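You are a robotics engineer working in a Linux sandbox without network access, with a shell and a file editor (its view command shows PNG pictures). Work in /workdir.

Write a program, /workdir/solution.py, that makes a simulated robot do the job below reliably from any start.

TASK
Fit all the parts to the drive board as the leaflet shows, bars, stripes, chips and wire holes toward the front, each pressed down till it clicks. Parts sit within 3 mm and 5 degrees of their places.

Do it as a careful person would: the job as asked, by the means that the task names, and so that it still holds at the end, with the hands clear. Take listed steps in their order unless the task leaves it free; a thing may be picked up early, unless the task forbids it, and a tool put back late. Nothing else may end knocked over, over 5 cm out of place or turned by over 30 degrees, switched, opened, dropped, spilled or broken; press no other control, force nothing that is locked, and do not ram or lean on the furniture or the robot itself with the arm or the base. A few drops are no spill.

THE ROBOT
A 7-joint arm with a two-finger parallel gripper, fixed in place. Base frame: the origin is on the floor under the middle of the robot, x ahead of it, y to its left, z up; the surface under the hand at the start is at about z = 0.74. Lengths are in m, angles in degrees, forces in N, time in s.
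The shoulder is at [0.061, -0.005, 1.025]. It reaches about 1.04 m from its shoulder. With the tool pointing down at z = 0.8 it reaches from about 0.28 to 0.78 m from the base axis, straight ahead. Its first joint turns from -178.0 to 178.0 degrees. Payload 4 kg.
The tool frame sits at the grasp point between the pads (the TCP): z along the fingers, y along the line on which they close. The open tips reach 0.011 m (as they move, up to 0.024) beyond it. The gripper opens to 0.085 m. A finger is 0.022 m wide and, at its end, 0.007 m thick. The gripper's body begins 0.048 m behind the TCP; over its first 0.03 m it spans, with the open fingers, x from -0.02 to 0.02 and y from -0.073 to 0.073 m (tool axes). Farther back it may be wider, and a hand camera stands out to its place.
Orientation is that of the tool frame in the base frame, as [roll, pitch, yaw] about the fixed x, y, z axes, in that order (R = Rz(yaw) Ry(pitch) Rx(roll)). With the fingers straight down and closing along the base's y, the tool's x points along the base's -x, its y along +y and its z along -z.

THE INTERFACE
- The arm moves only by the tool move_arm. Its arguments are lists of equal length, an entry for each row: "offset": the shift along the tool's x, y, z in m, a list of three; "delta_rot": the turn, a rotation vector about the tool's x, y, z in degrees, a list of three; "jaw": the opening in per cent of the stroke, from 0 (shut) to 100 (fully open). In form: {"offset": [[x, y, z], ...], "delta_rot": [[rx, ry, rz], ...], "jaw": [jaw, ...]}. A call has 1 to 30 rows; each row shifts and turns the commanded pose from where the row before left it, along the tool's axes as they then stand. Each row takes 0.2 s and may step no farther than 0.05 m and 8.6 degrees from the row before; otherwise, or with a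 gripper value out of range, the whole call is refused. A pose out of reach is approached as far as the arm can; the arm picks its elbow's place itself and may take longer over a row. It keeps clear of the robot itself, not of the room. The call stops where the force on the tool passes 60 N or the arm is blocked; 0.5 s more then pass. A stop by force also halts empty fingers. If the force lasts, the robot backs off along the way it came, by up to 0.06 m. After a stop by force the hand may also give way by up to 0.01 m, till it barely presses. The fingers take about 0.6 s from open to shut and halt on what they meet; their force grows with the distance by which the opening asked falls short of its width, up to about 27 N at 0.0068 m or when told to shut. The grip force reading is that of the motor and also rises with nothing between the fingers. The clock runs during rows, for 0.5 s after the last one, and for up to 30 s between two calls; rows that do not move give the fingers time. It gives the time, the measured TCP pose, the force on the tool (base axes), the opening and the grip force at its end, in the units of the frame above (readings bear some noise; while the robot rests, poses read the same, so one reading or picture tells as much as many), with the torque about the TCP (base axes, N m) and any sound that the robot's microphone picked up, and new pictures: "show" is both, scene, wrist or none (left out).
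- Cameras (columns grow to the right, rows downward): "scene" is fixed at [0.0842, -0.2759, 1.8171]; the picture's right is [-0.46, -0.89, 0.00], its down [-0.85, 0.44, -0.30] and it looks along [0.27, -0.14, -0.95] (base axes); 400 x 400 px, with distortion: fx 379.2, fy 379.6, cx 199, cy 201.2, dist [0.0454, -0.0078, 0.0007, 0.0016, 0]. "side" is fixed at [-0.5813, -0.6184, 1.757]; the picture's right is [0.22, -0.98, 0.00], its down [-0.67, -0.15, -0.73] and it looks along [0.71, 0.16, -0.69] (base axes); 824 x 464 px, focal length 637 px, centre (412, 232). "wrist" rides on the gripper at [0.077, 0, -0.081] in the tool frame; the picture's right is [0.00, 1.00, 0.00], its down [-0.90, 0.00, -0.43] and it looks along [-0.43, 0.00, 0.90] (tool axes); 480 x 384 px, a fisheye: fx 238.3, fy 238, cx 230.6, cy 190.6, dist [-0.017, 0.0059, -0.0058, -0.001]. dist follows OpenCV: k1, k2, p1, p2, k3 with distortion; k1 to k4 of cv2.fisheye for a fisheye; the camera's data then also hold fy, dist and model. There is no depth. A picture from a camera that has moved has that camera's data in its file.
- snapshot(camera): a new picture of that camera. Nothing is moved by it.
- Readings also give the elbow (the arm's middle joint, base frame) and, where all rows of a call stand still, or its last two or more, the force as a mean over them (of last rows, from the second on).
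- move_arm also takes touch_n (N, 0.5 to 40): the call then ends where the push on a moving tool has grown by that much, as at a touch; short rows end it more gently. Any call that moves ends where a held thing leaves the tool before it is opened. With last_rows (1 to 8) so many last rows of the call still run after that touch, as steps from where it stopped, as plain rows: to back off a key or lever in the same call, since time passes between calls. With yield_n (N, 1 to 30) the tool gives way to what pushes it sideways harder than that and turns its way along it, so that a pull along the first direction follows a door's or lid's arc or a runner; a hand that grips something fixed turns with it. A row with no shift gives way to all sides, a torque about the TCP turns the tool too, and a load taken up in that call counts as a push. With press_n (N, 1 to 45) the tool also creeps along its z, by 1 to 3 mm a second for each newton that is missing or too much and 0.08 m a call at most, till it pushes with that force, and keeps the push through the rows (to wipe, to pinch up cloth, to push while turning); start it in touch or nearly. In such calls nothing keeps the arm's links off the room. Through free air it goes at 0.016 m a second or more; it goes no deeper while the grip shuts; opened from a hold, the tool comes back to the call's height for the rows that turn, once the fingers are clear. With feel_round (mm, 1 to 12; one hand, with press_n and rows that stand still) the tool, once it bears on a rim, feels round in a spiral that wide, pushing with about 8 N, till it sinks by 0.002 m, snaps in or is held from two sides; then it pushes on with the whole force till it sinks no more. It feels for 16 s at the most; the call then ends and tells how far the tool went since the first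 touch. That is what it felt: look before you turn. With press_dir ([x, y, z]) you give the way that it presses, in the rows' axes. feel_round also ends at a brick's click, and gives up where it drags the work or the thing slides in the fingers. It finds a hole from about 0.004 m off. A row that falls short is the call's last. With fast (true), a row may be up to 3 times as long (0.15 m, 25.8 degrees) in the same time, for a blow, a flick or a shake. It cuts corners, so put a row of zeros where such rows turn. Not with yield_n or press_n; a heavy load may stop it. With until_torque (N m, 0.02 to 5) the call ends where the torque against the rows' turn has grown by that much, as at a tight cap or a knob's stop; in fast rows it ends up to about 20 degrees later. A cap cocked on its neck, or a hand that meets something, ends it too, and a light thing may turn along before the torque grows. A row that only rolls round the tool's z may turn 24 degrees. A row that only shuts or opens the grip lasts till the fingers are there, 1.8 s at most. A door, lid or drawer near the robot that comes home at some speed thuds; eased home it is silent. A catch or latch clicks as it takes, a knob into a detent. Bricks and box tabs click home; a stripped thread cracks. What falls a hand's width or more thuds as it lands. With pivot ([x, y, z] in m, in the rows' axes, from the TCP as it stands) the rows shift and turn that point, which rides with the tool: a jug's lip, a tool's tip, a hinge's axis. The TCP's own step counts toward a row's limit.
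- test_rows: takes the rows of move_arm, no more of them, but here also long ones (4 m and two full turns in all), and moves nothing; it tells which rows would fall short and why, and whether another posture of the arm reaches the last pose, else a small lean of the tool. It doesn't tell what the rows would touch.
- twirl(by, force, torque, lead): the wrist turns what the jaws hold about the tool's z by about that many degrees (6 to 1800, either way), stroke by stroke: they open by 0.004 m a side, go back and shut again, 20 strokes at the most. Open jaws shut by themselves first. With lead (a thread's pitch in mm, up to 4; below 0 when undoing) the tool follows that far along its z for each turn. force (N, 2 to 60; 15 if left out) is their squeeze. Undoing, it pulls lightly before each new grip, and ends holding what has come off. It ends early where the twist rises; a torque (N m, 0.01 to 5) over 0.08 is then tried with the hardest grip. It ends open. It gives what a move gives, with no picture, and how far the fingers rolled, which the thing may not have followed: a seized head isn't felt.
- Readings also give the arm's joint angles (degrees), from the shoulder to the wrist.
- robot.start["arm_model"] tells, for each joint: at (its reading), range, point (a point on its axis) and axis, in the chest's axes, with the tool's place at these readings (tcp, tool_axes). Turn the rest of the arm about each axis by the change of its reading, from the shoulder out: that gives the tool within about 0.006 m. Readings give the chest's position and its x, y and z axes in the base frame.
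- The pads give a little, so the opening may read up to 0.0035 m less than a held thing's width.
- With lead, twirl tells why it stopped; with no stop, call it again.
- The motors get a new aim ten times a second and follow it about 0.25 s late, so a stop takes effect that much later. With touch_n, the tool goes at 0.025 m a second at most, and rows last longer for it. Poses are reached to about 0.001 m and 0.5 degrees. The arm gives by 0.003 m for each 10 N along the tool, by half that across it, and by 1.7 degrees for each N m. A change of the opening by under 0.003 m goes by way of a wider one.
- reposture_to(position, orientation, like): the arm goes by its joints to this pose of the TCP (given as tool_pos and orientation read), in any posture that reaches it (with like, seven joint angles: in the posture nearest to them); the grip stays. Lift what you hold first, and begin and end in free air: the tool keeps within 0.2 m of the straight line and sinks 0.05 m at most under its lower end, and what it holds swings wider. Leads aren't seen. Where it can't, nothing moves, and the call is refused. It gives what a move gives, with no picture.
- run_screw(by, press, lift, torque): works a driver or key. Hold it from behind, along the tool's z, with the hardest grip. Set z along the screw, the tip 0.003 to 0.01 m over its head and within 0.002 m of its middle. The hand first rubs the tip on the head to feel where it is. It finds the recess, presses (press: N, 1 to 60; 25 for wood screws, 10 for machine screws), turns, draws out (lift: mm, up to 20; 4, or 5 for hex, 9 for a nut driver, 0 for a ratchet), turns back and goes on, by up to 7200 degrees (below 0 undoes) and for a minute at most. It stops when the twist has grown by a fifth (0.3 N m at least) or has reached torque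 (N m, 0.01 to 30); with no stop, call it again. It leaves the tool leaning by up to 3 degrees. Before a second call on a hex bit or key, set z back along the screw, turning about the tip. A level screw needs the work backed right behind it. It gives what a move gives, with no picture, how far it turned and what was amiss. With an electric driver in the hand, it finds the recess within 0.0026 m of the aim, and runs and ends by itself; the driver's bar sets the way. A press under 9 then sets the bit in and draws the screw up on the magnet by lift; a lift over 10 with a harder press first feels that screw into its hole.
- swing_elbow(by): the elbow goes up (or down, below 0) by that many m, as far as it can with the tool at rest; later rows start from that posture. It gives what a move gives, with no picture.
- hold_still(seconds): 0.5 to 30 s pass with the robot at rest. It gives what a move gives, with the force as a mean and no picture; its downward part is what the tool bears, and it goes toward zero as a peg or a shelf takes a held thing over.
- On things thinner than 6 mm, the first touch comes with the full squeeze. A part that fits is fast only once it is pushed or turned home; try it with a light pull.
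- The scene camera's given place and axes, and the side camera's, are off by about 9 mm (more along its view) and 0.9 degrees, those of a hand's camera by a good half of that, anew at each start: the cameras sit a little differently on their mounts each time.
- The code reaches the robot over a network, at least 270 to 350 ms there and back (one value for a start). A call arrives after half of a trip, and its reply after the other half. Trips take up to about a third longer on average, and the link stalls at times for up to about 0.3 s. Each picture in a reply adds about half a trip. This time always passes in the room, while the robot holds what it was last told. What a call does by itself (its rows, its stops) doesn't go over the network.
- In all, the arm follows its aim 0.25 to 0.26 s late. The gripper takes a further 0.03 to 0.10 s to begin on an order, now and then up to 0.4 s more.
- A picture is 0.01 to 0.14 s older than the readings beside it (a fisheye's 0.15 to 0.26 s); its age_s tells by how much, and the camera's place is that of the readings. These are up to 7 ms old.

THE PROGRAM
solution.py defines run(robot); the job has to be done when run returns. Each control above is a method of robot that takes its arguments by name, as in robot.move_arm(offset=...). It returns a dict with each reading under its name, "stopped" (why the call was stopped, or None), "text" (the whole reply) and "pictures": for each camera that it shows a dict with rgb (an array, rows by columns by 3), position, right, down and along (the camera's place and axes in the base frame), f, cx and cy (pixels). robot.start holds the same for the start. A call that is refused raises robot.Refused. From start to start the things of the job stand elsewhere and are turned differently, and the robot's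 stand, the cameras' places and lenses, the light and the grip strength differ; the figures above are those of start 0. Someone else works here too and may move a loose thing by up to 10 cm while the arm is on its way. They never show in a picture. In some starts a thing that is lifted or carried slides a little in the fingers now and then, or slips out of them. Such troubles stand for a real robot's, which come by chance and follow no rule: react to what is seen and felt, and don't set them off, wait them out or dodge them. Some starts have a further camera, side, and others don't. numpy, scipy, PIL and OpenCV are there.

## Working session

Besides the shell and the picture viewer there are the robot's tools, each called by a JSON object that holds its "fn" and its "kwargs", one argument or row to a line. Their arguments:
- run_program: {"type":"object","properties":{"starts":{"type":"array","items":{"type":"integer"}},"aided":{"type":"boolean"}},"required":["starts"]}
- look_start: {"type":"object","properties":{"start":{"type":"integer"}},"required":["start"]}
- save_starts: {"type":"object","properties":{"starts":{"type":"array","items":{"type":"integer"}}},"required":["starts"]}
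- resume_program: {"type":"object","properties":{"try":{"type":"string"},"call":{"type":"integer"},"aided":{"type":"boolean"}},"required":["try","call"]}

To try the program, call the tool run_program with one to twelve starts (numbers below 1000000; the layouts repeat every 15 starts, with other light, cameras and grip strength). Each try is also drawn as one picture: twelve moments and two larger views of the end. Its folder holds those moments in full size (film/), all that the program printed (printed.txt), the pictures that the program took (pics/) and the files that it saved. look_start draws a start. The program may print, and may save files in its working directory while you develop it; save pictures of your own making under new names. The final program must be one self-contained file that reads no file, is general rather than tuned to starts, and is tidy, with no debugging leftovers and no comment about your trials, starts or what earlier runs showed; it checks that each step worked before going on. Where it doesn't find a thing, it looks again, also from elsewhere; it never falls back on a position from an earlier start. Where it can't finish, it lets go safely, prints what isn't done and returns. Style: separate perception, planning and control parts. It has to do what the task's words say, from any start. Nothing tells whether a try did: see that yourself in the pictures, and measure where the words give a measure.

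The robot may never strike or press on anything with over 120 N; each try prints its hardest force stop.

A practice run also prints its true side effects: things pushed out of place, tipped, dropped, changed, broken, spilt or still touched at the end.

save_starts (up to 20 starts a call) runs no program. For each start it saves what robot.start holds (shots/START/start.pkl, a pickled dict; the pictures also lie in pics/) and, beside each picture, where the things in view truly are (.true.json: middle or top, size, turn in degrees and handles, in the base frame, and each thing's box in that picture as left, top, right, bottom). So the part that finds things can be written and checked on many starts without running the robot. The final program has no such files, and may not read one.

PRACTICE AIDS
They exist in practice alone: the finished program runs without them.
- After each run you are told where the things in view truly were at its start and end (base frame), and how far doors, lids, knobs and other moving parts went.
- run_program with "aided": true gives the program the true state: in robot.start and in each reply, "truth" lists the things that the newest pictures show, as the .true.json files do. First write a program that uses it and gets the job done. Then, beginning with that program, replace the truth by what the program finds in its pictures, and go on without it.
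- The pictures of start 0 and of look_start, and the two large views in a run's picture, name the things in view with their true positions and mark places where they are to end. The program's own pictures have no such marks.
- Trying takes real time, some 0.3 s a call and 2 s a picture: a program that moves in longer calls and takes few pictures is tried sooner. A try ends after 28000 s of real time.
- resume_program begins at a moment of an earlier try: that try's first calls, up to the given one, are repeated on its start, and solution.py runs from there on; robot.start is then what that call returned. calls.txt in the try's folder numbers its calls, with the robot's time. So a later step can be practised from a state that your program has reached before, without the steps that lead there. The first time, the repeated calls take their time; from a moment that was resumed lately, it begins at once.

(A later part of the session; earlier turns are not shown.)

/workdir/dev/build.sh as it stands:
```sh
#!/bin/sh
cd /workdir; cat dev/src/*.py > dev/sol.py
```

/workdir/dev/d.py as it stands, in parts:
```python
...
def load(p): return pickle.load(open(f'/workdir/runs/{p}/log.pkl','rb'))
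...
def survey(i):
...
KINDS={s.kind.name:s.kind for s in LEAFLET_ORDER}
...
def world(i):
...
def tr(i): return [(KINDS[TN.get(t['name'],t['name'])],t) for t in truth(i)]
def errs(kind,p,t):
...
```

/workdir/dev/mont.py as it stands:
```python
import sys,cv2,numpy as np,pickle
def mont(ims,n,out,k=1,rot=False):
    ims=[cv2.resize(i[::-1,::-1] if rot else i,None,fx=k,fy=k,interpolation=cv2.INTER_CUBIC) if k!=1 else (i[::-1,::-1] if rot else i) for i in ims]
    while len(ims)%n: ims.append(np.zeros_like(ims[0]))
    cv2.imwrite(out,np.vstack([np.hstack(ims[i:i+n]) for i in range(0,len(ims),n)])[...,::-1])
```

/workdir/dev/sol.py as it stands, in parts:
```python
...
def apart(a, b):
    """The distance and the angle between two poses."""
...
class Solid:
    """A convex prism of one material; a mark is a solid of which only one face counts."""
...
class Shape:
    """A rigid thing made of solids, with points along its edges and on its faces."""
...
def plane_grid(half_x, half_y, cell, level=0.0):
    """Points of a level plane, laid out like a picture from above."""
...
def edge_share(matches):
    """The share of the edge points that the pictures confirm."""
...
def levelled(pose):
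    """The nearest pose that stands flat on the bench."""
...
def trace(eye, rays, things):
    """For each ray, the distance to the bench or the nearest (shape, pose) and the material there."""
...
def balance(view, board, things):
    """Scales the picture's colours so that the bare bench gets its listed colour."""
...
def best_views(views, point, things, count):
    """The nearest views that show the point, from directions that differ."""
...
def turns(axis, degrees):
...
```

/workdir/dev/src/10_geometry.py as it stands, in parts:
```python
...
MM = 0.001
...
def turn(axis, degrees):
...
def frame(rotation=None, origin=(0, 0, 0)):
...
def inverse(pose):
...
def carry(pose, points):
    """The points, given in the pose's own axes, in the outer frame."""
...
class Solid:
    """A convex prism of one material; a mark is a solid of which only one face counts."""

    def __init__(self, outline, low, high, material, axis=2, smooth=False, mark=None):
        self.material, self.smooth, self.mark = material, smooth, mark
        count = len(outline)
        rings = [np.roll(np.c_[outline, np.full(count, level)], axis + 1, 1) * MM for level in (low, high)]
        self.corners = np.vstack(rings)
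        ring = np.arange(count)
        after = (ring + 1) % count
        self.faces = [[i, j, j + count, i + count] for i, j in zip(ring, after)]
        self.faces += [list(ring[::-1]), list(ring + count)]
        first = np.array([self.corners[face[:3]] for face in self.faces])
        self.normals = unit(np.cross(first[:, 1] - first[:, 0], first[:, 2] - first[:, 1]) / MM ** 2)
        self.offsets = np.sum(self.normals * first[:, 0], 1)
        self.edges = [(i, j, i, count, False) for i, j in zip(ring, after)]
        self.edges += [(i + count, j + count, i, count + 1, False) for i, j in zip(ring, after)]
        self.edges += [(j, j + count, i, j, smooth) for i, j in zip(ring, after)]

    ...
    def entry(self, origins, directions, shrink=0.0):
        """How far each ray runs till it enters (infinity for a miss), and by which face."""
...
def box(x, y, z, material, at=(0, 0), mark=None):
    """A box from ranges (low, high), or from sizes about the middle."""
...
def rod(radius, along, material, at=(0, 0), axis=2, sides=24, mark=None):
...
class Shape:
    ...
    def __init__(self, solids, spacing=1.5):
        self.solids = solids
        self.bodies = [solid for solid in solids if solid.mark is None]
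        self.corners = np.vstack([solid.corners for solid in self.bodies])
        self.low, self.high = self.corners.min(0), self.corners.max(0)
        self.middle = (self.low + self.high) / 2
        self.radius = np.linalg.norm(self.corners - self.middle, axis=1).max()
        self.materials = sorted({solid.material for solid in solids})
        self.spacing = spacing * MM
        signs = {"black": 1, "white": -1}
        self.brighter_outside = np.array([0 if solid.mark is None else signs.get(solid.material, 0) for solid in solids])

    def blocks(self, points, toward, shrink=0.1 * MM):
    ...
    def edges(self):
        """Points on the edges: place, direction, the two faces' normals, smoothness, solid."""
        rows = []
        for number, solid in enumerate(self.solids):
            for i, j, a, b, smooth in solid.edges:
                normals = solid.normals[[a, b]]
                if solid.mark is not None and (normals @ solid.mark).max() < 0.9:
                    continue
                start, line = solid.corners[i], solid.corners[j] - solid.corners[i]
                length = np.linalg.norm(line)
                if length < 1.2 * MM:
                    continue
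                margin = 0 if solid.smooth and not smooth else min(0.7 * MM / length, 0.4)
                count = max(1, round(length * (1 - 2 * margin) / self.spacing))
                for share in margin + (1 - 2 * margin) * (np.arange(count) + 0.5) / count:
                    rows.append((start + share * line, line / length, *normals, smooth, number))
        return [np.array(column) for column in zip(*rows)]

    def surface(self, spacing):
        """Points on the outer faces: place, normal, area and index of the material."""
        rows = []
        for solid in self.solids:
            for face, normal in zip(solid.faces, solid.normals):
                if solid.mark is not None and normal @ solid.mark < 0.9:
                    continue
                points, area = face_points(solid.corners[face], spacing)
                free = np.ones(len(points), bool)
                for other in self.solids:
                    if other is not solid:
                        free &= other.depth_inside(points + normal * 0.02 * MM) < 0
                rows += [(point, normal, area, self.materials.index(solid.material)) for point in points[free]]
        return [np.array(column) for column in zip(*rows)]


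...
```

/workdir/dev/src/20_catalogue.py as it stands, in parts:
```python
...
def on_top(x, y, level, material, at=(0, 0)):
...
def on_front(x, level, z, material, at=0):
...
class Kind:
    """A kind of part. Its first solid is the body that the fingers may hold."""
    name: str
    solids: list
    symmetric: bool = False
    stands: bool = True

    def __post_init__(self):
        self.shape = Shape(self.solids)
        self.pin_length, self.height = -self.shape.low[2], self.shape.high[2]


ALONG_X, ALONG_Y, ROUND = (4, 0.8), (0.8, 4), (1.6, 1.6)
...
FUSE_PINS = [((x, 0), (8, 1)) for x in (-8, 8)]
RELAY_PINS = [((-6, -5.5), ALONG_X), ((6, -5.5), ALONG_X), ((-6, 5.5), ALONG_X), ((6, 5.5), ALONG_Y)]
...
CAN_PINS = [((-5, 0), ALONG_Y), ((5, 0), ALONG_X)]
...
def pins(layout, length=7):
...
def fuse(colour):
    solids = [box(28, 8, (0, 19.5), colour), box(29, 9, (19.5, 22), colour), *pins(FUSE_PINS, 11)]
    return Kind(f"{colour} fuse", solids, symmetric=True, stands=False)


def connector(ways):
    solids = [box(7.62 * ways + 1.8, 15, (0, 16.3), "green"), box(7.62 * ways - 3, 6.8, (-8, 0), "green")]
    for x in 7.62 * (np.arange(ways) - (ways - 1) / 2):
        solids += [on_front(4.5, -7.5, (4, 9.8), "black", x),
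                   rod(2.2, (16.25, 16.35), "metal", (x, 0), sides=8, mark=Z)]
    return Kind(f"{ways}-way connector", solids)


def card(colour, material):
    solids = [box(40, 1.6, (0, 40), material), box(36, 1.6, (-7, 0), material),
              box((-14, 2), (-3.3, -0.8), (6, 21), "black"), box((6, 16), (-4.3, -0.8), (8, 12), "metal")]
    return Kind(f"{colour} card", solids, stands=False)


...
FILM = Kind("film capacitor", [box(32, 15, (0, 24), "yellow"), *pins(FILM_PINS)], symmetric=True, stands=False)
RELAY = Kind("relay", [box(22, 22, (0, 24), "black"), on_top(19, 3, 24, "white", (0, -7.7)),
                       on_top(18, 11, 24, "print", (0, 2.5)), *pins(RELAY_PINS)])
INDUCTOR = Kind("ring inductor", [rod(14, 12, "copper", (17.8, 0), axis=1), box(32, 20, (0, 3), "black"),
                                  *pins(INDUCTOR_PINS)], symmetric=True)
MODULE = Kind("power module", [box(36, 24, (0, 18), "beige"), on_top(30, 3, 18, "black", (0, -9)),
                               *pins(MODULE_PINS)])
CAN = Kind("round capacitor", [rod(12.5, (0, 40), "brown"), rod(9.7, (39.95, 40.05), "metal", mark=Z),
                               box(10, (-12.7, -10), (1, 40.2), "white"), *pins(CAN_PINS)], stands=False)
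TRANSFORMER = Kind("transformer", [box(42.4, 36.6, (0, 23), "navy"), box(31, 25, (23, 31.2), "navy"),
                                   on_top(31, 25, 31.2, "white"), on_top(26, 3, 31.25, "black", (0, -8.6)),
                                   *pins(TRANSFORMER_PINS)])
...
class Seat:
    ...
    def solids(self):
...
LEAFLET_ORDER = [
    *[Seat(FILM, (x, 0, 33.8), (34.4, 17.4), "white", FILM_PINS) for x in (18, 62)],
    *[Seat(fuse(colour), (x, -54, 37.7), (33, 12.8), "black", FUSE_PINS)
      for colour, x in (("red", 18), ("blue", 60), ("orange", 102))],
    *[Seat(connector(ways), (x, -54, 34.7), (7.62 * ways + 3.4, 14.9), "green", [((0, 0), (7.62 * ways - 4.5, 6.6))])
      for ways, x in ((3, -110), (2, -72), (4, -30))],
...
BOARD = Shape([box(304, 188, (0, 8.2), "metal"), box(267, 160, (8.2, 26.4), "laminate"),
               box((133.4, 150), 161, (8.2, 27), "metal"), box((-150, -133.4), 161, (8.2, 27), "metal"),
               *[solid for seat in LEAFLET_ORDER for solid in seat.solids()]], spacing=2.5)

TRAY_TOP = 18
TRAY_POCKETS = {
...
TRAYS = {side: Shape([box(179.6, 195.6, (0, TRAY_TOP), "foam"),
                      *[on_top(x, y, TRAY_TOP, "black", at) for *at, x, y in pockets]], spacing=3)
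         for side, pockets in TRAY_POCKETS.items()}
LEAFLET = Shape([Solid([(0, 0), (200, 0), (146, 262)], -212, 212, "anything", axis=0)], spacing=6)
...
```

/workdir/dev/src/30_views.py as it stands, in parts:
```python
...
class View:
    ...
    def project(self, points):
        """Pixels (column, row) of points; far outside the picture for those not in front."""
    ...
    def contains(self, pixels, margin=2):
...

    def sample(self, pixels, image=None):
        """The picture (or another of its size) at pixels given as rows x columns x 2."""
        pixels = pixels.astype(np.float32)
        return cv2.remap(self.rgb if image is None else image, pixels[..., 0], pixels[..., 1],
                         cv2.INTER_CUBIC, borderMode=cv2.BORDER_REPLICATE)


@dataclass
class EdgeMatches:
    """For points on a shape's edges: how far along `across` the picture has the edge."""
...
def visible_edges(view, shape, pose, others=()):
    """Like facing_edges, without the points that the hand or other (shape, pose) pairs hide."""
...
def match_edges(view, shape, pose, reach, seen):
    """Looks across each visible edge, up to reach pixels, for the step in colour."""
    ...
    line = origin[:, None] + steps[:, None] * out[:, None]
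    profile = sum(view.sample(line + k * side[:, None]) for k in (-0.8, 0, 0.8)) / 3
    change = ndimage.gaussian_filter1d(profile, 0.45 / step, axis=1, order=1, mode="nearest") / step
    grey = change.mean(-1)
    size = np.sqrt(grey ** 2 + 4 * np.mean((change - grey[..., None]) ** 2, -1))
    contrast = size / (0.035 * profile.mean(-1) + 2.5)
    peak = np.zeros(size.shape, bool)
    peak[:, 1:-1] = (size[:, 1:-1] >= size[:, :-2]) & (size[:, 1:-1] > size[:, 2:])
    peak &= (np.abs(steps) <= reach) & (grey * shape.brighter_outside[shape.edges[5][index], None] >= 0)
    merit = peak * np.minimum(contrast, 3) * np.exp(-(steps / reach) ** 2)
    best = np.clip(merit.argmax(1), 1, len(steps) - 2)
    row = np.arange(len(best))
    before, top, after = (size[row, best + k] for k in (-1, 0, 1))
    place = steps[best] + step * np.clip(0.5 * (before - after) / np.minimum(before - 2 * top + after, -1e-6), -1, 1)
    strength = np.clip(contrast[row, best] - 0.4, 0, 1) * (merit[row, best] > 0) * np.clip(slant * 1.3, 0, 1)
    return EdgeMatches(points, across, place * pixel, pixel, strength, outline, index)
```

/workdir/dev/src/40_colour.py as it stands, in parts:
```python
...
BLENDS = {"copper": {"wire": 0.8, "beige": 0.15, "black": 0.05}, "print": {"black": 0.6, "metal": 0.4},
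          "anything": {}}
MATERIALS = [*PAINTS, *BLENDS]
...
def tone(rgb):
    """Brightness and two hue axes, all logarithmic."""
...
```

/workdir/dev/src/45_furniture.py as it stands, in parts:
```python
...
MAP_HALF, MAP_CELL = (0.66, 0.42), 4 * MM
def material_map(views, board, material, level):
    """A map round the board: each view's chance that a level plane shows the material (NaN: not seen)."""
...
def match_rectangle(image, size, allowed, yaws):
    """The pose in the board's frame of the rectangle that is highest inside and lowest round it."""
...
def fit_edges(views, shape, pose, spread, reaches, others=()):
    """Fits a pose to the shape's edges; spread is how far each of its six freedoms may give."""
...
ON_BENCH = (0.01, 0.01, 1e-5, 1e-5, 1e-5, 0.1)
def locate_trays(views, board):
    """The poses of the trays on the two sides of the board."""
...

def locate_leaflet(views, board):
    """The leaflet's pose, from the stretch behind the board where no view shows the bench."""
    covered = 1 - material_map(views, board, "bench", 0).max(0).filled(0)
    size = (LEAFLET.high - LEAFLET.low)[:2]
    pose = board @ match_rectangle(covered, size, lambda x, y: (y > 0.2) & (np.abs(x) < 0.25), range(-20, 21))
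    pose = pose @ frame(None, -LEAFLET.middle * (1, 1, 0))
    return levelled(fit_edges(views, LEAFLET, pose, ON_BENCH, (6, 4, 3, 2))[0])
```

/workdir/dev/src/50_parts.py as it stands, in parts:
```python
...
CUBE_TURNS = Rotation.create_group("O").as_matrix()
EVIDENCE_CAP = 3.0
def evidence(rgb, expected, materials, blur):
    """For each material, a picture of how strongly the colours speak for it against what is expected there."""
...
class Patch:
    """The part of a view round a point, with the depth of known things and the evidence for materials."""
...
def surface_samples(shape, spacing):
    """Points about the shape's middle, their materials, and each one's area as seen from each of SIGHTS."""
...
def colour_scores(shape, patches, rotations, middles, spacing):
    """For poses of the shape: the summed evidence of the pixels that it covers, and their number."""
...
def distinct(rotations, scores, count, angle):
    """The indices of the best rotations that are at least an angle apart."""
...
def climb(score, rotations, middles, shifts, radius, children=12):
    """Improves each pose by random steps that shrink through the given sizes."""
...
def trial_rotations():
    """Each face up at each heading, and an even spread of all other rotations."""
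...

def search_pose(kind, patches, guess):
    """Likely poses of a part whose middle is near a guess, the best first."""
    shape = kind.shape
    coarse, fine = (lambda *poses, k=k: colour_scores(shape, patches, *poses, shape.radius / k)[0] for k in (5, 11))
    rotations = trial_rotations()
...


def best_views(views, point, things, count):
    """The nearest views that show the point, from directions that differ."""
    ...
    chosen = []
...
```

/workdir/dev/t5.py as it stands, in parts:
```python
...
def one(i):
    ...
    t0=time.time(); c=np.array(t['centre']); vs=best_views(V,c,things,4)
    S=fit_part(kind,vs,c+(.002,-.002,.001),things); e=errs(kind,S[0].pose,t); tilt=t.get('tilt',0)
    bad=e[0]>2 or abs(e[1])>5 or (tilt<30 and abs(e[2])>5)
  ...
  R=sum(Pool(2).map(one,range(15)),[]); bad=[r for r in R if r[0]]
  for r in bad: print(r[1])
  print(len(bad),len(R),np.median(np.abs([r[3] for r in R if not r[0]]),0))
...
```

```bash
cd /workdir/dev && python - <<'E'
s=open('src/20_catalogue.py').read()
s=s.replace('''    solids = [box(28, 8, (0, 19.5), colour), box(29, 9, (19.5, 22), colour), *pins(FUSE_PINS, 11)]
    return Kind(f"{colour} fuse", solids, symmetric=True, stands=False)''','''    return Kind(f"{colour} fuse", [box(28.2, 8.2, (0, 22), colour), *pins(FUSE_PINS, 11)], symmetric=True, stands=False)''')
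s=s.replace('''        solids += [on_front(4.5, -7.5, (4, 9.8), "black", x),
                   rod(2.2, (16.25, 16.35), "metal", (x, 0), sides=8, mark=Z)]''','''        solids += [on_front(4.5, -7.5, (4, 9.8), "black", x), on_top(3, 3, 16, "white", (x, 0))]''')
s=s.replace("15, (0, 16.3), \"green\")","15, (0, 16), \"green\")")
s=s.replace('''    solids = [box(40, 1.6, (0, 40), material), box(36, 1.6, (-7, 0), material),
              box((-14, 2), (-3.3, -0.8), (6, 21), "black"), box((6, 16), (-4.3, -0.8), (8, 12), "metal")]''','''    solids = [box(40, 1.6, (3.5, 40), material), box(40, 7, (0, 3.5), "black"), box(36, 1.6, (-7, 0), "metal"),
              box((-14, 2), (-2.6, -0.8), (8.7, 24.5), "black"), box((5.6, 16.4), (-3.6, -0.8), (11.5, 16.5), "metal")]''')
s=s.replace('''on_top(19, 3, 24, "white", (0, -7.7)),
                       on_top(18, 11, 24, "print", (0, 2.5)), *pins(RELAY_PINS)])''','''on_top(19, 19, 24, "print"),
                       on_top(18, 3, 24.05, "white", (0, -7.6)), *pins(RELAY_PINS)])''')
s=s.replace('rod(14, 12, "copper", (17.8, 0), axis=1)','rod(14.2, 11, "copper", (17.3, 0), axis=1)')
s=s.replace('on_top(30, 3, 18, "black", (0, -9))','on_top(30, 3, 18, "black", (0, -8.5))')
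s=s.replace('box(10, (-12.7, -10), (1, 40.2), "white")','box(10, (-12.2, -9.5), (0.5, 40.1), "white")')
s=s.replace('on_top(31, 25, 31.2, "white")','on_top(31, 25, 31.2, "label")')
s=s.replace('''    symmetric: bool = False
    stands: bool = True
''','''    symmetric: bool = False
    stands: bool = True
    lookalikes: tuple = (180,)
''')
s=s.replace('''*pins(RELAY_PINS)])''','''*pins(RELAY_PINS)], lookalikes=(90, 180, 270))''')
open('src/20_catalogue.py','w').write(s)

s=open('src/10_geometry.py').read()
s=s.replace('''        signs = {"black": 1, "white": -1}
        self.brighter_outside = np.array([0 if solid.mark is None else signs.get(solid.material, 0) for solid in solids])
''','''        self.contrasts = np.array([solid.contrast for solid in solids])
''')
s=s.replace('''        count = len(outline)
        rings''','''        self.contrast = 0 if mark is None else {"black": 1, "white": -1}.get(material, 0)
        count = len(outline)
        rings''')
s=s.replace('''    """A convex prism of one material; a mark is a solid of which only one face counts."""''','''    """A convex prism of one material.

    A mark is a solid of which only one face counts. A black or white mark is told by
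    its contrast with what is round it rather than by its colour.
    """''')
s=s.replace('''        rows = []
        for solid in self.solids:
            for face, normal in zip(solid.faces, solid.normals):''','''        rows, solids = [], [solid for solid in self.solids if not solid.contrast]
        for solid in solids:
            for face, normal in zip(solid.faces, solid.normals):''')
s=s.replace('''                for other in self.solids:
                    if other is not solid:''','''                for other in solids:
                    if other is not solid:''')
open('src/10_geometry.py','w').write(s)
s=open('src/30_views.py').read()
s=s.replace('shape.brighter_outside','shape.contrasts')
open('src/30_views.py','w').write(s)
s=open('src/40_colour.py').read()
s=s.replace('''          "anything": {}}''','''          "label": {"white": 0.8, "print": 0.2}, "anything": {}}''')
open('src/40_colour.py','w').write(s)

s=open('src/45_furniture.py').read()
s+='''

class Terrain:
    """The height of what stands on the bench, on a millimetre grid round the board."""

    SIZE = np.int32(np.multiply(MAP_HALF, 2000)) + 1

    def __init__(self, board, heights=None):
        self.board, self.spread = board, {}
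        self.heights = np.zeros(self.SIZE[::-1], np.float32) if heights is None else heights

    def adding(self, things):
        heights = self.heights.copy()
        for shape, pose in things:
            pose = inverse(self.board) @ pose
            for solid in shape.solids:
                corners = (carry(pose, solid.corners)[:, :2] + MAP_HALF) / MM
                low, high = (np.clip(np.int32(end), 0, self.SIZE) for end in (corners.min(0), corners.max(0) + 2))
                x, y = np.meshgrid(*map(np.arange, low, high))
                starts = np.stack([x * MM - MAP_HALF[0], y * MM - MAP_HALF[1], np.ones(x.shape)], -1)
                top = 1 - solid.entry(carry(inverse(pose), starts), -pose[2, :3])[0]
                if solid.mark is None:
                    heights[y, x] = np.maximum(heights[y, x], top)
                elif shape in TRAYS.values():
                    heights[y, x] -= np.isfinite(top) * POCKET_DEPTH * MM
        return Terrain(self.board, heights)

    def clearance(self, points, margin=0):
        """How high points are over the terrain, widened by a margin in millimetres (below 0: narrowed)."""
        if margin not in self.spread:
            disc = cv2.getStructuringElement(cv2.MORPH_ELLIPSE if abs(margin) < 5 else cv2.MORPH_RECT,
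                                             (2 * abs(margin) + 1,) * 2)
            self.spread[margin] = (cv2.dilate if margin > 0 else cv2.erode)(self.heights, disc)
        local = carry(np.float32(inverse(self.board)), points)
        x, y = (np.clip(np.int32((local[..., k] + MAP_HALF[k]) / MM + 0.5), 0, self.SIZE[k] - 1) for k in (0, 1))
        return local[..., 2] - self.spread[margin][y, x]
'''
open('src/45_furniture.py','w').write(s)
s=open('src/20_catalogue.py').read()
s=s.replace("TRAY_TOP = 18","TRAY_TOP, POCKET_DEPTH = 18, 11")
open('src/20_catalogue.py','w').write(s)

s=open('src/50_parts.py').read()
i=s.index('def search_pose'); j=s.index('def best_views'); k=s.index('@dataclass\nclass Sighting')
s=s[:i]+'''def ground_misfit(shape, terrain, rotations, middles):
    """How far each pose floats over the terrain or is sunk in it."""
    points = np.vstack([shape.corners - shape.middle, surface_samples(shape, shape.radius / 2)[0]])
    points = np.float32(points @ rotations.transpose(0, 2, 1) + middles[:, None])
    return np.maximum(np.maximum(terrain.clearance(points, 2).min(1), -terrain.clearance(points, -2).min(1)), 0)


def pose_scores(shape, patches, terrain, fineness, rotations, middles):
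    """The colours' evidence for poses, less for those that don't rest on the terrain."""
    scores, counts = colour_scores(shape, patches, rotations, middles, shape.radius / fineness)
    if terrain is None:
        return scores
    return scores - 0.1 * counts * np.clip(ground_misfit(shape, terrain, rotations, middles) / MM - 1, 0, 8)


def search_pose(kind, patches, terrain, guess):
    """Likely poses of a part whose middle is near a guess, the best first."""
    shape = kind.shape
    coarse, fine = (functools.partial(pose_scores, shape, patches, terrain, fineness) for fineness in (5, 11))
    rotations = trial_rotations()
    hub = kind.hub - shape.middle
    rotations, middles, scores = climb(coarse, rotations, guess - rotations @ hub / 2, [3 * MM], shape.radius, 4)
    for count, shifts in ((150, (3, 2.5, 2)), (40, (2, 1.5, 1.5, 1, 1))):
        kept = distinct(rotations, scores, count, 15)
        rotations, middles, scores = climb(coarse, rotations[kept], middles[kept], np.multiply(shifts, MM), shape.radius)
    best = scores.argmax()
    twins = rotations[best] @ (turns(Z, np.arange(0, 360, 15)) if kind is CAN else CUBE_TURNS)
    rotations = np.vstack([rotations, twins])
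    middles = np.vstack([middles, middles[best] + rotations[best] @ hub - twins @ hub])
    rotations, middles, scores = climb(coarse, rotations, middles, [1.0 * MM, 0.7 * MM], shape.radius)
    kept = distinct(rotations, fine(rotations, middles), 8, 20)
    shifts = np.geomspace(1.0, 0.25, 8) * MM
    rotations, middles, scores = climb(fine, rotations[kept], middles[kept], shifts, shape.radius)
    return [frame(rotations[i], middles[i] - rotations[i] @ shape.middle) for i in distinct(rotations, scores, 8, 15)]


'''+s[j:k]+'''def mark_evidence(shape, pose, views, things):
    """Over how many pixels of their borders the black and white marks show their contrast."""
    total = 0.0
    for view in views:
        index, _ = visible_edges(view, shape, pose, things)
        index = index[shape.contrasts[shape.edges[5][index]] != 0]
        if len(index):
            points, _, outward, cap, _, number = (column[index] for column in shape.edges)
            outward = np.where(np.abs(outward @ shape.solids[number[0]].mark)[:, None] > 0.5, cap, outward)
            pixels = view.project(carry(pose, points + np.multiply.outer([-1.2 * MM, 1.2 * MM], outward)))
            inside, outside = tone(view.sample(pixels))[..., 0]
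            width = np.linalg.norm(pixels[0] - pixels[1], axis=1)
            total += np.sum(np.tanh((outside - inside) / 0.25) * shape.contrasts[number] * np.minimum(width, 4)) * 0.6
    return total


@dataclass
class Sighting:
    """A pose of a part with its total evidence, and the colours' and edges' agreement (up to 1)."""
    kind: Kind
    pose: np.ndarray
    score: float
    colour: float
    edges: float

    @property
    def middle(self):
        return carry(self.pose, self.kind.shape.middle)


def judge(kind, pose, views, patches, things, terrain):
    """Weighs the evidence of colours, edges and marks for a pose."""
    shape = kind.shape
    placed = pose[None, :3, :3], carry(pose, shape.middle)[None]
    colour, count = np.ravel(colour_scores(shape, patches, *placed, shape.radius / 20))
    found = [match_edges(view, shape, pose, 1.5, visible_edges(view, shape, pose, things)) for view in views]
    edges = sum(np.sum((each.strength * np.exp(-(each.offset / each.pixel) ** 2) - 0.35) * shape.spacing / each.pixel)
                for each in found)
    score = pose_scores(shape, patches, terrain, 20, *placed)[0] + 4 * edges + 6 * mark_evidence(shape, pose, views, things)
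    return Sighting(kind, pose, score, colour / (EVIDENCE_CAP * count + 30), edge_share(found))


LOOSELY = (0.002,) * 3 + (0.1,) * 3


def fit_part(kind, views, guess, things, terrain):
    """The sightings of a part near a guess, the best first."""
    patches = [Patch(view, guess, kind.shape.radius + 0.015, things, kind.shape.materials) for view in views]
    poses = [fit_edges(views, kind.shape, pose, LOOSELY, (2.5, 2, 1.5, 1.5), things)[0]
             for pose in search_pose(kind, patches, terrain, guess)]
    sightings = [judge(kind, pose, views, patches, things, terrain) for pose in poses]
    best = max(sightings, key=lambda each: each.score)
    if not kind.symmetric:
        sightings += [judge(kind, best.pose @ frame(turn(Z, angle)), views, patches, things, terrain)
                      for angle in kind.lookalikes]
    return sorted(sightings, key=lambda each: -each.score)
'''
open('src/50_parts.py','w').write(s)
s=open('src/20_catalogue.py').read()
s=s.replace('''self.shape.high[2]
''','''self.shape.high[2]
        self.hub = self.shape.middle if self.name == "heat sink" else self.solids[0].corners.mean(0)
''',1)
open('src/20_catalogue.py','w').write(s)
E
python - <<'E'
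s=open('/workdir/dev/t5.py').read()
s=s.replace("out=[]\n","out=[]; T=Terrain(B).adding(things)\n").replace(".001),things)",".001),things,T)").replace("e[0]>2 ","e[0]>2.6 ").replace("e[0]<2 ","e[0]<2.6 ").replace("for r in bad:","for r in bad[:30]:")
open('/workdir/dev/t5.py','w').write(s)
E
time OMP_NUM_THREADS=1 python t5.py
```

```text
0 film capacitor    tilt 0 err 8.1 179 -1 [5628 5509 5504] col 0.64 edge 0.71 right:[(3, 4464)] 1.6s
0 round capacitor   tilt 0 err 0.4 1 11 [4878 4816 4539] col 0.48 edge 0.75 right:[(1, 4816)] 2.1s
1 film capacitor    tilt 90 err 7.5 1 -1 [6295 6213 6134] col 0.64 edge 0.71 right:[(1, 6213)] 0.7s
1 3-way connector   tilt 0 err 2.6 1 0 [2395 2345 2324] col 0.75 edge 0.80 right:[] 0.3s
3 purple card       tilt 0 err 2.6 1 1 [4935 4926 3231] col 0.65 edge 0.76 right:[(1, 4926)] 1.0s
4 3-way connector   tilt 0 err 1.3 1 -180 [5381 5344 5343] col 0.68 edge 0.72 right:[(1, 5344)] 0.7s
4 round capacitor   tilt 0 err 1.1 1 -53 [5924 5841 5703] col 0.70 edge 0.72 right:[] 0.9s
5 4-way connector   tilt 0 err 1.7 1 180 [7194 7188 7160] col 0.80 edge 0.73 right:[(2, 7160)] 0.7s
5 round capacitor   tilt 0 err 1.3 1 -14 [5828 5762 5607] col 0.63 edge 0.65 right:[] 0.9s
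6 3-way connector   tilt 0 err 2.3 1 -179 [3603 3600 3596] col 0.74 edge 0.71 right:[(2, 3596)] 0.7s
6 red card          tilt 0 err 2.7 0 -0 [4257 3340 3323] col 0.48 edge 0.75 right:[] 0.9s
7 red card          tilt 0 err 2.9 0 0 [4544 3764 3548] col 0.47 edge 0.83 right:[] 1.0s
8 round capacitor   tilt 0 err 0.7 1 45 [8190 8053 8029] col 0.71 edge 0.71 right:[(2, 8029)] 0.9s
9 3-way connector   tilt 0 err 1.8 1 -180 [5508 5434 5428] col 0.75 edge 0.71 right:[(1, 5434)] 0.6s
10 film capacitor    tilt 66 err 8.1 47 -1 [8066 8065 8025] col 0.71 edge 0.60 right:[(1, 8065)] 0.8s
10 3-way connector   tilt 0 err 1.7 1 179 [4986 4961 4916] col 0.80 edge 0.75 right:[(1, 4961)] 0.8s
10 relay             tilt 0 err 2.4 5 -179 [5079 4666 4621] col 0.84 edge 0.52 right:[] 0.9s
11 red card          tilt 0 err 2.5 0 -180 [3496 3488 3452] col 0.34 edge 0.65 right:[(1, 3488)] 0.8s
11 round capacitor   tilt 0 err 1.4 2 -46 [7500 7432 7315] col 0.61 edge 0.68 right:[(3, 7276)] 1.0s
19 240 [1.544 0.897 0.397]
film capacitor min [0.65 0.68] med [0.77 0.77]
red fuse min [0.63 0.69] med [0.79 0.82]
blue fuse min [0.67 0.81] med [0.8  0.85]
orange fuse min [0.62 0.6 ] med [0.8  0.81]
3-way connector min [0.57 0.73] med [0.75 0.78]
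2-way connector min [0.54 0.7 ] med [0.75 0.77]
4-way connector min [0.7  0.72] med [0.78 0.8 ]
relay min [0.53 0.56] med [0.65 0.74]
red card min [0.39 0.6 ] med [0.47 0.72]
purple card min [0.54 0.62] med [0.65 0.72]
ring inductor min [0.4  0.59] med [0.57 0.7 ]
power module min [0.7 0.7] med [0.9  0.83]
round capacitor min [0.53 0.65] med [0.71 0.74]
real	1m48.381s
user	3m20.425s
sys	0m5.488s
```

```bash
cd /workdir/dev && cat > t6.py <<'E'
from d import *
G=pickle.load(open('../v/gt.pkl','rb')); E=[]
for i in range(15):
    B,V,things=world(i); e=[]
    for (n,p,s,t),(k,tt) in zip(G[i],tr(i)):
        if s<0.6 or 'card' in n or 'induc' in n: continue
        c=np.array(tt['centre']); q,f=fit_edges(best_views(V,c,things,4),k.shape,p,LOOSELY,(2.5,2,1.5,1.5),things)
        e.append((carry(q,k.shape.middle)-c)*1000); E.append((n,e[-1]))
    print(i,np.median(e,0).round(1),np.std(e,0).round(1),end=' |' if i%3<2 else '\n')
for n in KINDS:
    e=[x for k,x in E if k==n]
    if e: print(n,np.median(e,0).round(1),end='; ')
E
python t6.py
```

```text
0 [-0.7 -0.   0.8] [0.4 0.2 0.5] |1 [ 0.6 -0.8  0.9] [0.3 0.3 0.6] |2 [-1.1  0.4  0.8] [0.4 0.4 0.4]
3 [1.2 0.8 0.8] [0.2 0.4 0.4] |4 [-0.3  0.1  0.7] [0.4 0.4 0.5] |5 [0.8 0.2 0.3] [0.3 0.4 0.6]
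6 [1.2 0.  0.7] [0.4 0.3 0.5] |7 [ 1.2 -0.3  1.1] [0.3 0.5 0.8] |8 [ 0.3 -0.8  0.6] [0.4 0.5 0.5]
9 [-0.2  1.2  0.4] [0.4 0.5 0.5] |10 [1.1 0.1 0.6] [0.3 0.5 0.4] |11 [0.7 1.2 0.8] [0.4 0.3 0.5]
12 [-1.  -0.7  0.6] [0.4 0.5 0.4] |13 [ 0.6 -0.6  0.9] [0.3 0.4 0.5] |14 [-0.9  1.2  0.9] [0.4 0.4 0.7]
film capacitor [0.4 0.  1. ]; red fuse [0.2 0.1 0.6]; blue fuse [0.6 0.1 0.7]; orange fuse [ 0.5 -0.1  0.8]; 3-way connector [ 0.5 -0.   1.3]; 2-way connector [ 0.3 -0.1  1.4]; 4-way connector [0.4 0.2 1.4]; relay [0.4 0.  0.3]; power module [ 0.6 -0.1  0.3]; round capacitor [0.2 0.4 0.2]; 
```

View /workdir/v/t.png

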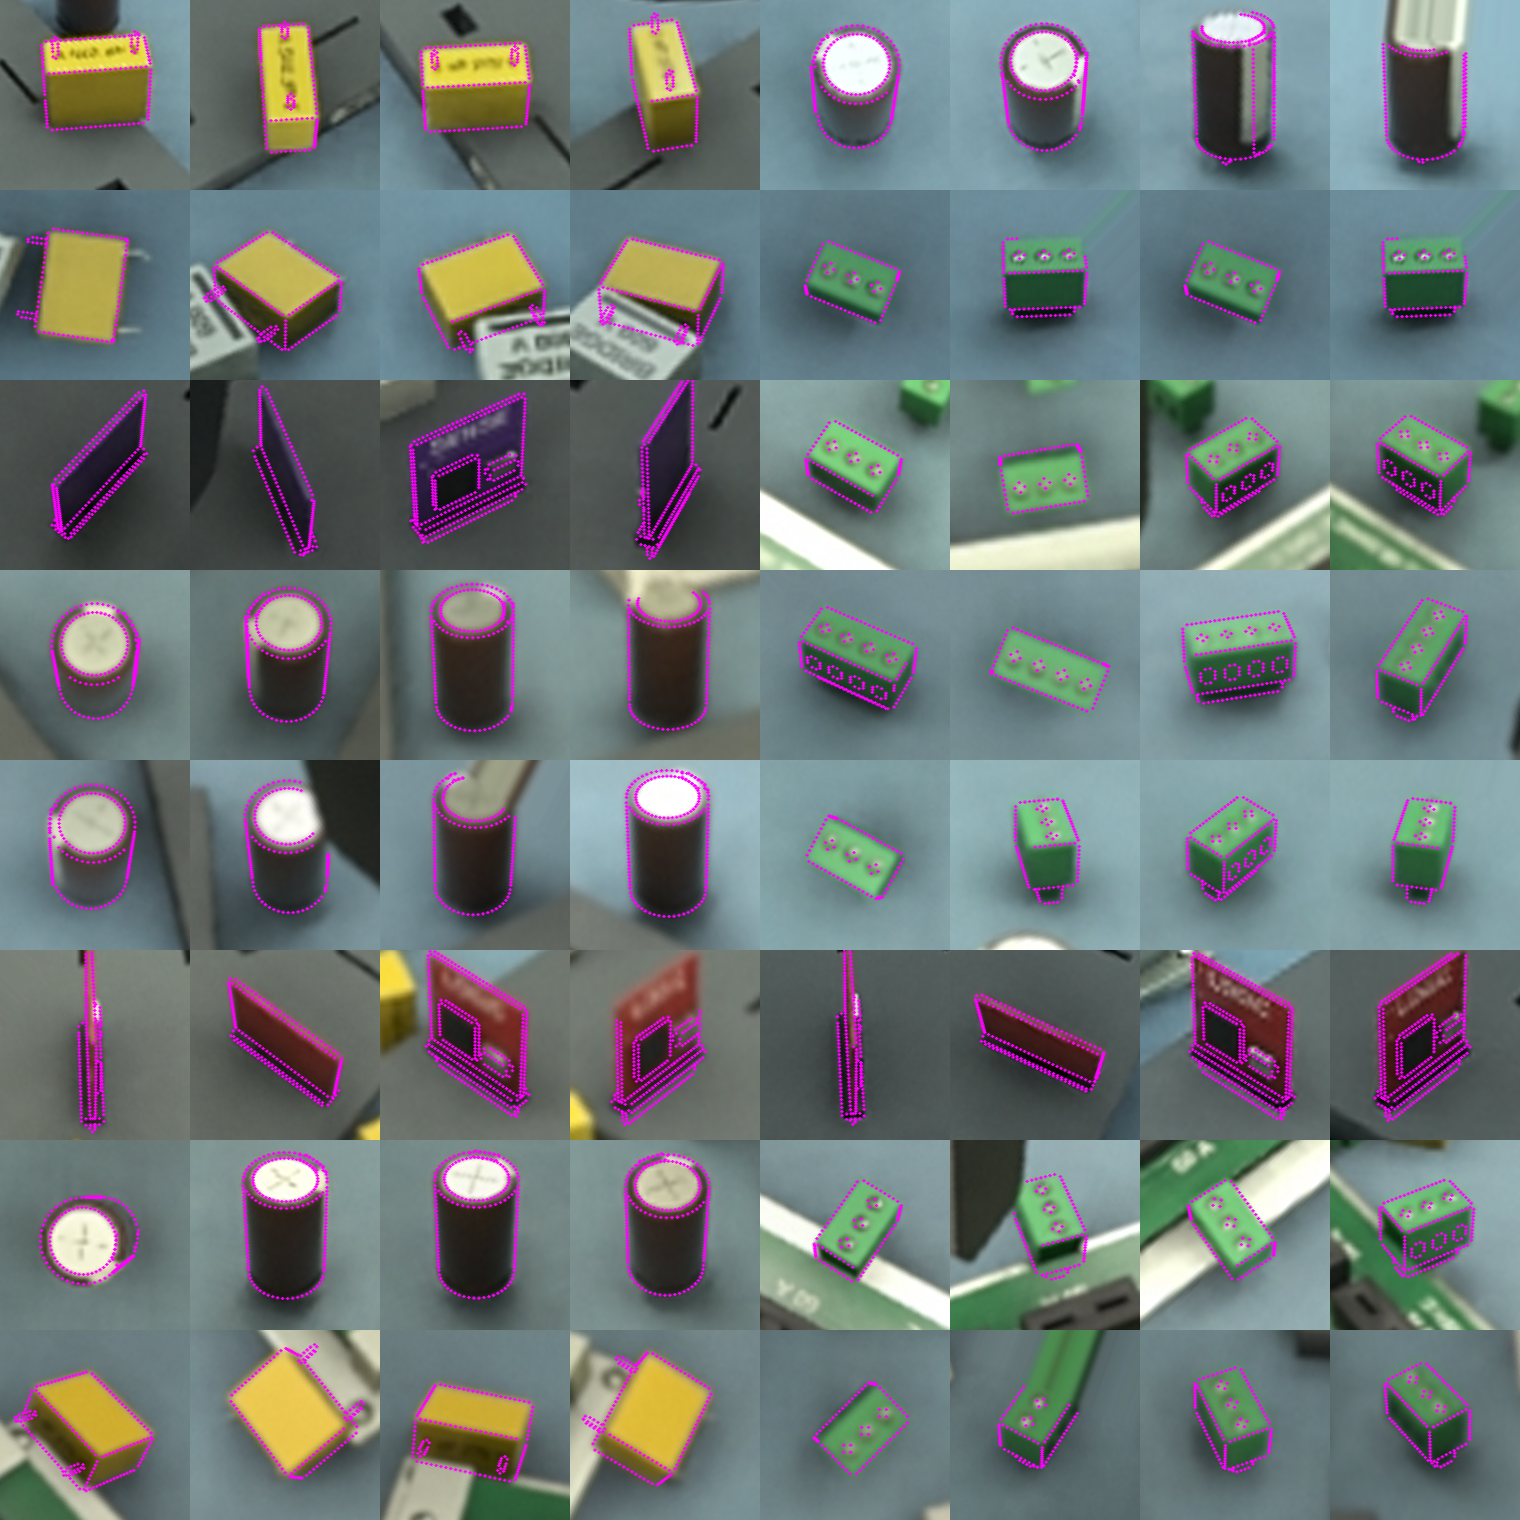

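```bash
cd /workdir/dev && python - <<'E'
s=open('src/20_catalogue.py').read()
s=s.replace('''    """A kind of part. Its first solid is the body that the fingers may hold."""
    name: str
    solids: list
    symmetric: bool = False
    stands: bool = True
    lookalikes: tuple = (180,)
''','''    """A kind of part. Its first solid is its body, which looks alike in so many turns about z."""
    name: str
    solids: list
    symmetric: bool = False
    stands: bool = True
    alike: int = 2
''')
s=s.replace("lookalikes=(90, 180, 270))","alike=4)")
s=s.replace('''box(10, (-12.2, -9.5), (0.5, 40.1), "white"), *pins(CAN_PINS)], stands=False)''','''box(10, (-12.3, -9.5), (0.5, 40.1), "white"), on_front(10, -12.55, (1, 39), "white"),
                               *pins(CAN_PINS)], stands=False, alike=36)''')
s=s.replace('''if self.name == "heat sink" else self.solids[0].corners.mean(0)
''','''if self.name == "heat sink" else self.solids[0].corners.mean(0)
        self.material = self.solids[0].material

    def twins(self, pose):
        """The poses, upright and upside down, in which the body fills the same room."""
        yaws = np.arange(0, 180 if self.symmetric else 360, 360 / self.alike)
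        rolls = (0, 90, 180, 270) if self.name == "heat sink" else (0, 180)
        rotations = [turn(X, roll) @ turn(Z, yaw) for roll in rolls for yaw in yaws]
        return [pose @ frame(rotation, self.hub - rotation @ self.hub) for rotation in rotations]
''')
open('src/20_catalogue.py','w').write(s)

s=open('src/50_parts.py').read()
i=s.index('def fit_part')
s=s[:i]+'''def fit_part(kind, views, guess, things, terrain):
    """The best sighting of a part near a guess, or None."""
    if not views:
        return None
    patches = [Patch(view, guess, kind.shape.radius + 0.015, things, kind.shape.materials) for view in views]

    def refined(pose):
        return judge(kind, fit_edges(views, kind.shape, pose, LOOSELY, (2.5, 2, 1.5, 1.5), things)[0], *context)

    context = views, patches, things, terrain
    best = max(map(refined, search_pose(kind, patches, terrain, guess)[:6]), key=lambda each: each.score)
    twins = sorted((judge(kind, pose, *context) for pose in kind.twins(best.pose)), key=lambda each: -each.score)
    best = twins[0] if apart(twins[0].pose, best.pose)[1] < 1 else refined(twins[0].pose)
    for twin in twins[1:]:
        lead = twins[0].score - twin.score
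        if twin.pose[:3, 2] @ twins[0].pose[:3, 2] < 0.9:
            best.sure_of_top = min(best.sure_of_top, lead)
        elif twin.pose[:3, 0] @ twins[0].pose[:3, 0] < 0.9:
            best.sure_of_front = min(best.sure_of_front, lead)
    return best


def colour_spots(views, things, terrain, materials):
    """For each material, the places where the views agree on a blot of it, the clearest first."""
    ground = carry(terrain.board, plane_grid(0.58, 0.35, 0.005))
    rise = -terrain.clearance(ground, -6)
    points = ground + np.add.outer([0.006, 0.014, 0.024], rise)[..., None] * Z
    points = points.reshape(-1, *ground.shape[1:])
    sums, weights = np.zeros((len(materials), *points.shape[:2])), np.full(points.shape[:2], 8.0)
    for view in views:
        pixels = np.stack(np.meshgrid(*[np.arange(0, size, 2) for size in view.rgb.shape[1::-1]]), -1)
        rays = view.rays(pixels).reshape(-1, 3)
        depth, expected = (each.reshape(pixels.shape[:2]) for each in trace(view.eye, rays, things + view.hand))
        depth = cv2.erode(np.float32(depth * view.contains(pixels, 4)), np.ones((3, 3)))
        at, distance = view.project(points) / 2, np.linalg.norm(points - view.eye, axis=-1)
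        weight = view.contains(2 * at) * (view.sample(at, depth, cv2.INTER_NEAREST) > distance - 0.004) / distance ** 2
        weights += weight
        for total, blots in zip(sums, evidence(view.rgb[::2, ::2] * view.gain, expected, materials, 0.8)):
            total += weight * view.sample(at, cv2.GaussianBlur(blots, (0, 0), 1.7), cv2.INTER_LINEAR)
    spots = {}
    for material, total in zip(materials, sums):
        clear = (total / weights).reshape(-1, *rise.shape) * (rise < 0.06)
        level, clear = clear.argmax(0), clear.max(0)
        rows, columns = np.nonzero((clear == ndimage.maximum_filter(clear, 7)) & (clear > 0.1))
        spots[material] = [points.reshape(-1, *ground.shape)[level[row, column], row, column]
                           for _, row, column in sorted(zip(-clear[rows, columns], rows, columns))]
    return spots


SEARCH_ORDER = ["yellow", "green", "purple", "navy", "blue", "maroon", "orange", "red", "copper", "brown",
                "beige", "black", "metal"]


def find_parts(kinds, views, things, terrain):
    """Sightings of as many of the kinds as the views show, the most telling colours first."""
    spots = colour_spots(views, things, terrain, sorted({kind.material for kind in kinds}))
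    found = []
    for material in sorted(spots, key=SEARCH_ORDER.index):
        wanted = [kind for kind in kinds if kind.material == material]
        known = things + [(each.kind.shape, each.pose) for each in found]
        places = [spot for spot in spots[material] if not any(each.holds(spot) for each in found)]
        fits = []
        for place in places[:len(wanted) + 3]:
            near = best_views(views, place, known, 4)
            if not any(each.holds(place) for each, _ in fits if each.colour > 0.55 and each.edges > 0.7):
                worth = 1 / (8 + sum(np.linalg.norm(view.eye - place) ** -2 for view in near))
                sightings = [fit_part(kind, near, place, known, terrain) for kind in dict.fromkeys(wanted)]
                fits += [(each, each.score * each.edges * worth) for each in sightings if each and each.credible]
        for sighting, _ in sorted(fits, key=lambda fit: -fit[1]):
            if sighting.kind in wanted and not any(each.holds(sighting.middle) for each in found):
                wanted.remove(sighting.kind)
                found.append(sighting)
    return found
'''
s=s.replace('''    """A pose of a part with its total evidence, and the colours' and edges' agreement (up to 1)."""''','''    """A part's pose with its evidence, the colours' and edges' agreement (up to 1) and its lead over twins."""''')
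s=s.replace('''    edges: float

''','''    edges: float
    sure_of_top: float = np.inf
    sure_of_front: float = np.inf

    @property
    def credible(self):
        return self.colour > 0.15 and self.edges > 0.35

    def holds(self, point):
        """Whether a point lies in the part or close by."""
        local = carry(inverse(self.pose), point)
        return (np.abs(local - self.kind.shape.middle) < (self.kind.shape.high - self.kind.shape.low) / 2 + 3 * MM).all()

''')
open('src/50_parts.py','w').write(s)
s=open('src/30_views.py').read()
s=s.replace("def sample(self, pixels, image=None):","def sample(self, pixels, image=None, interpolation=cv2.INTER_CUBIC):").replace("                         cv2.INTER_CUBIC, borderMode","                         interpolation, borderMode").replace("(or another of its size)","(or another image)")
open('src/30_views.py','w').write(s)

s=open('src/45_furniture.py').read()
i=s.index('def locate_leaflet'); j=s.index('class Terrain')
s=s[:i]+'''def locate_tall_things(views, board):
    """The leaflet and whatever else covers a large stretch of the bench behind the board."""
    covered = 1 - material_map(views, board, "bench", 0).max(0).filled(1)
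    size = (LEAFLET.high - LEAFLET.low)[:2]
    pose = board @ match_rectangle(covered, size, lambda x, y: (y > 0.2) & (np.abs(x) < 0.25), range(-20, 21))
    pose = levelled(fit_edges(views, LEAFLET, pose @ frame(None, -LEAFLET.middle * (1, 1, 0)), ON_BENCH, (6, 4, 3, 2))[0])
    things = [(LEAFLET, pose)]
    grid = plane_grid(*MAP_HALF, MAP_CELL)
    beside = np.abs(carry(inverse(pose) @ board, grid)[..., 0]) > size[0] / 2 + 0.1
    blots = cv2.morphologyEx(np.uint8((covered > 0.7) & beside & (grid[..., 1] > 0.14)), cv2.MORPH_OPEN, np.ones((14, 14)))
    labels, count = ndimage.label(blots)
    for label in range(1, count + 1):
        outline = cv2.convexHull(np.float32(grid[labels == label][:, :2] / MM))[:, 0]
        things.append((Shape([Solid(cv2.approxPolyDP(outline, 4, True)[:, 0], 0, 330, "anything")]), board))
    return things


'''+s[j:]
open('src/45_furniture.py','w').write(s)
E
cat > t7.py <<'E'
from d import *
from multiprocessing import Pool
def one(i):
  t0=time.time(); B,V=survey(i)
  for v in V: balance(v,B,[(BOARD,B)])
  Tr=locate_trays(V,B); things=[(BOARD,B),*[(TRAYS[k],Tr[k]) for k in Tr],*locate_tall_things(V,B)]
  for v in V: balance(v,B,things)
  T=Terrain(B).adding(things); S=find_parts([s.kind for s in LEAFLET_ORDER],V,things,T); msg=[]
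  for kind,t in tr(i):
    c=[s for s in S if s.kind is kind]
    if not c: msg.append('MISS '+kind.name); continue
    s=min(c,key=lambda s:errs(kind,s.pose,t)[0]); e=errs(kind,s.pose,t); tilt=t.get('tilt',0)
    if e[0]>3.2 or abs(e[1])>5 or (tilt<30 and abs(e[2])>5): msg.append('%s t%d (%.0f %.0f %.0f) top %.0f fr %.0f'%(kind.name,tilt,*e,s.sure_of_top,s.sure_of_front))
  print(i,len(S),len(things),'%.0fs'%(time.time()-t0),'; '.join(msg),flush=True)
  return [(s.kind.name,s.pose,s.colour,s.edges,s.sure_of_top,s.sure_of_front) for s in S],[(sh.solids[0].corners,p) for sh,p in things[4:]]
if __name__=='__main__':
  R=Pool(2).map(one,range(15),1); pickle.dump(R,open('../v/found.pkl','wb'))
E
time OMP_NUM_THREADS=1 python t7.py
```

```text
1 18 7 92s 4-way connector t21 (9 139 180) top 207 fr 294; ring inductor t0 (778 78 63) top 2274 fr inf
0 18 7 95s film capacitor t0 (8 179 -1) top 1175 fr inf; round capacitor t0 (0 1 -5) top 2982 fr 152
3 18 6 68s relay t0 (73 117 -110) top 413 fr 44; ring inductor t0 (712 109 -61) top 4021 fr inf; power module t0 (2 5 0) top 926 fr 925
2 18 6 74s ring inductor t0 (355 154 78) top 6160 fr inf
4 19 6 73s round capacitor t0 (1 1 -54) top 3278 fr 31
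5 19 7 78s 4-way connector t0 (2 0 180) top 2626 fr 35; round capacitor t0 (2 2 -8) top 3509 fr 245
6 19 6 78s 3-way connector t0 (2 1 -179) top 1217 fr 5
7 18 6 78s ring inductor t0 (733 124 -55) top 3996 fr inf; round capacitor t0 (1 2 12) top 2926 fr 156
8 18 7 81s ring inductor t0 (401 59 -78) top 5859 fr inf; round capacitor t0 (1 1 49) top 5044 fr 81
9 18 6 82s 3-way connector t0 (2 1 -180) top 435 fr 75; ring inductor t0 (294 75 3) top 3402 fr inf; MISS power module
10 17 7 77s 3-way connector t0 (2 1 179) top 1693 fr 13; ring inductor t6 (105 7 -8) top 7132 fr inf; MISS power module
11 19 7 77s 3-way connector t0 (2 2 180) top 595 fr 28; round capacitor t0 (1 1 22) top 4761 fr 151
12 18 5 72s power module t51 (494 43 164) top 307 fr 158
13 19 7 81s 
Still running in the background as job /tmp/bash_jobs.1000/8def25c7ef4a (pid 3087).
```

```bash
cd /workdir/dev && cat > t8.py <<'E'
from d import *
F=pickle.load(open('../v/found.pkl','rb')) if os.path.exists('../v/found.pkl') else None
import sol
for i,m in ((1,'copper'),(9,'copper'),(9,'beige'),(12,'beige'),(3,'black')):
  B,V,things=world(i); things=things[:3]+locate_tall_things(V,B); T=Terrain(B).adding(things); t0=time.time()
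  sp=colour_spots(V,things,T,[m])[m]; print(i,m,len(sp),'%.1fs'%(time.time()-t0),end=': ')
  for p in sp[:14]:
    k,t=min(tr(i),key=lambda kt:np.linalg.norm(p-kt[1]['centre'])); d=np.linalg.norm(p-t['centre'])
    print(k.name[:9] if d<0.025 else np.int32(carry(inverse(B),p)*1000),end=', ')
  print()
E
sleep 45; python t8.py
```

```text
1 copper 46 0.7s: power mod, relay, relay, [360 134  24], relay, ring indu, round cap, [195  94  24], [-580 -350   24], [580  94  24], [580  39  24], [-474 -350   24], [-369 -350   24], [-495 -350   24], 
9 copper 45 0.7s: power mod, [180  84  24], round cap, relay, relay, ring indu, relay, [ 35 104  14], [260 184  24], orange fu, [-580 -350   24], [-580  -40   24], [ 340 -350   24], [ -34 -350   24], 
9 beige 87 0.7s: power mod, relay, [ 10 179  33], [150 174  48], [145 154  24], [50 99 14], [-149  219   65], [-189  229   73], [-64 179  14], [105 194  83], relay, [-74 219  83], [165  89  24], [ 70 199  83], 
12 beige 77 0.7s: power mod, [290 169  24], relay, relay, relay, round cap, [ 365 -135   24], [-159  254   83], [ 325 -100   24], [-59 204  14], [  0 194  24], [-89 209  14], [170 184  16], [-219  224   14], 
3 black 26 0.7s: relay, relay, relay, round cap, [325 -80  14], [170  79   6], [-199  -10    6], [-194   64    6], [ 175 -350   24], [-194   89    6], [215  59   6], [580  69  24], [580  34  24], [580 119  24], 
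```

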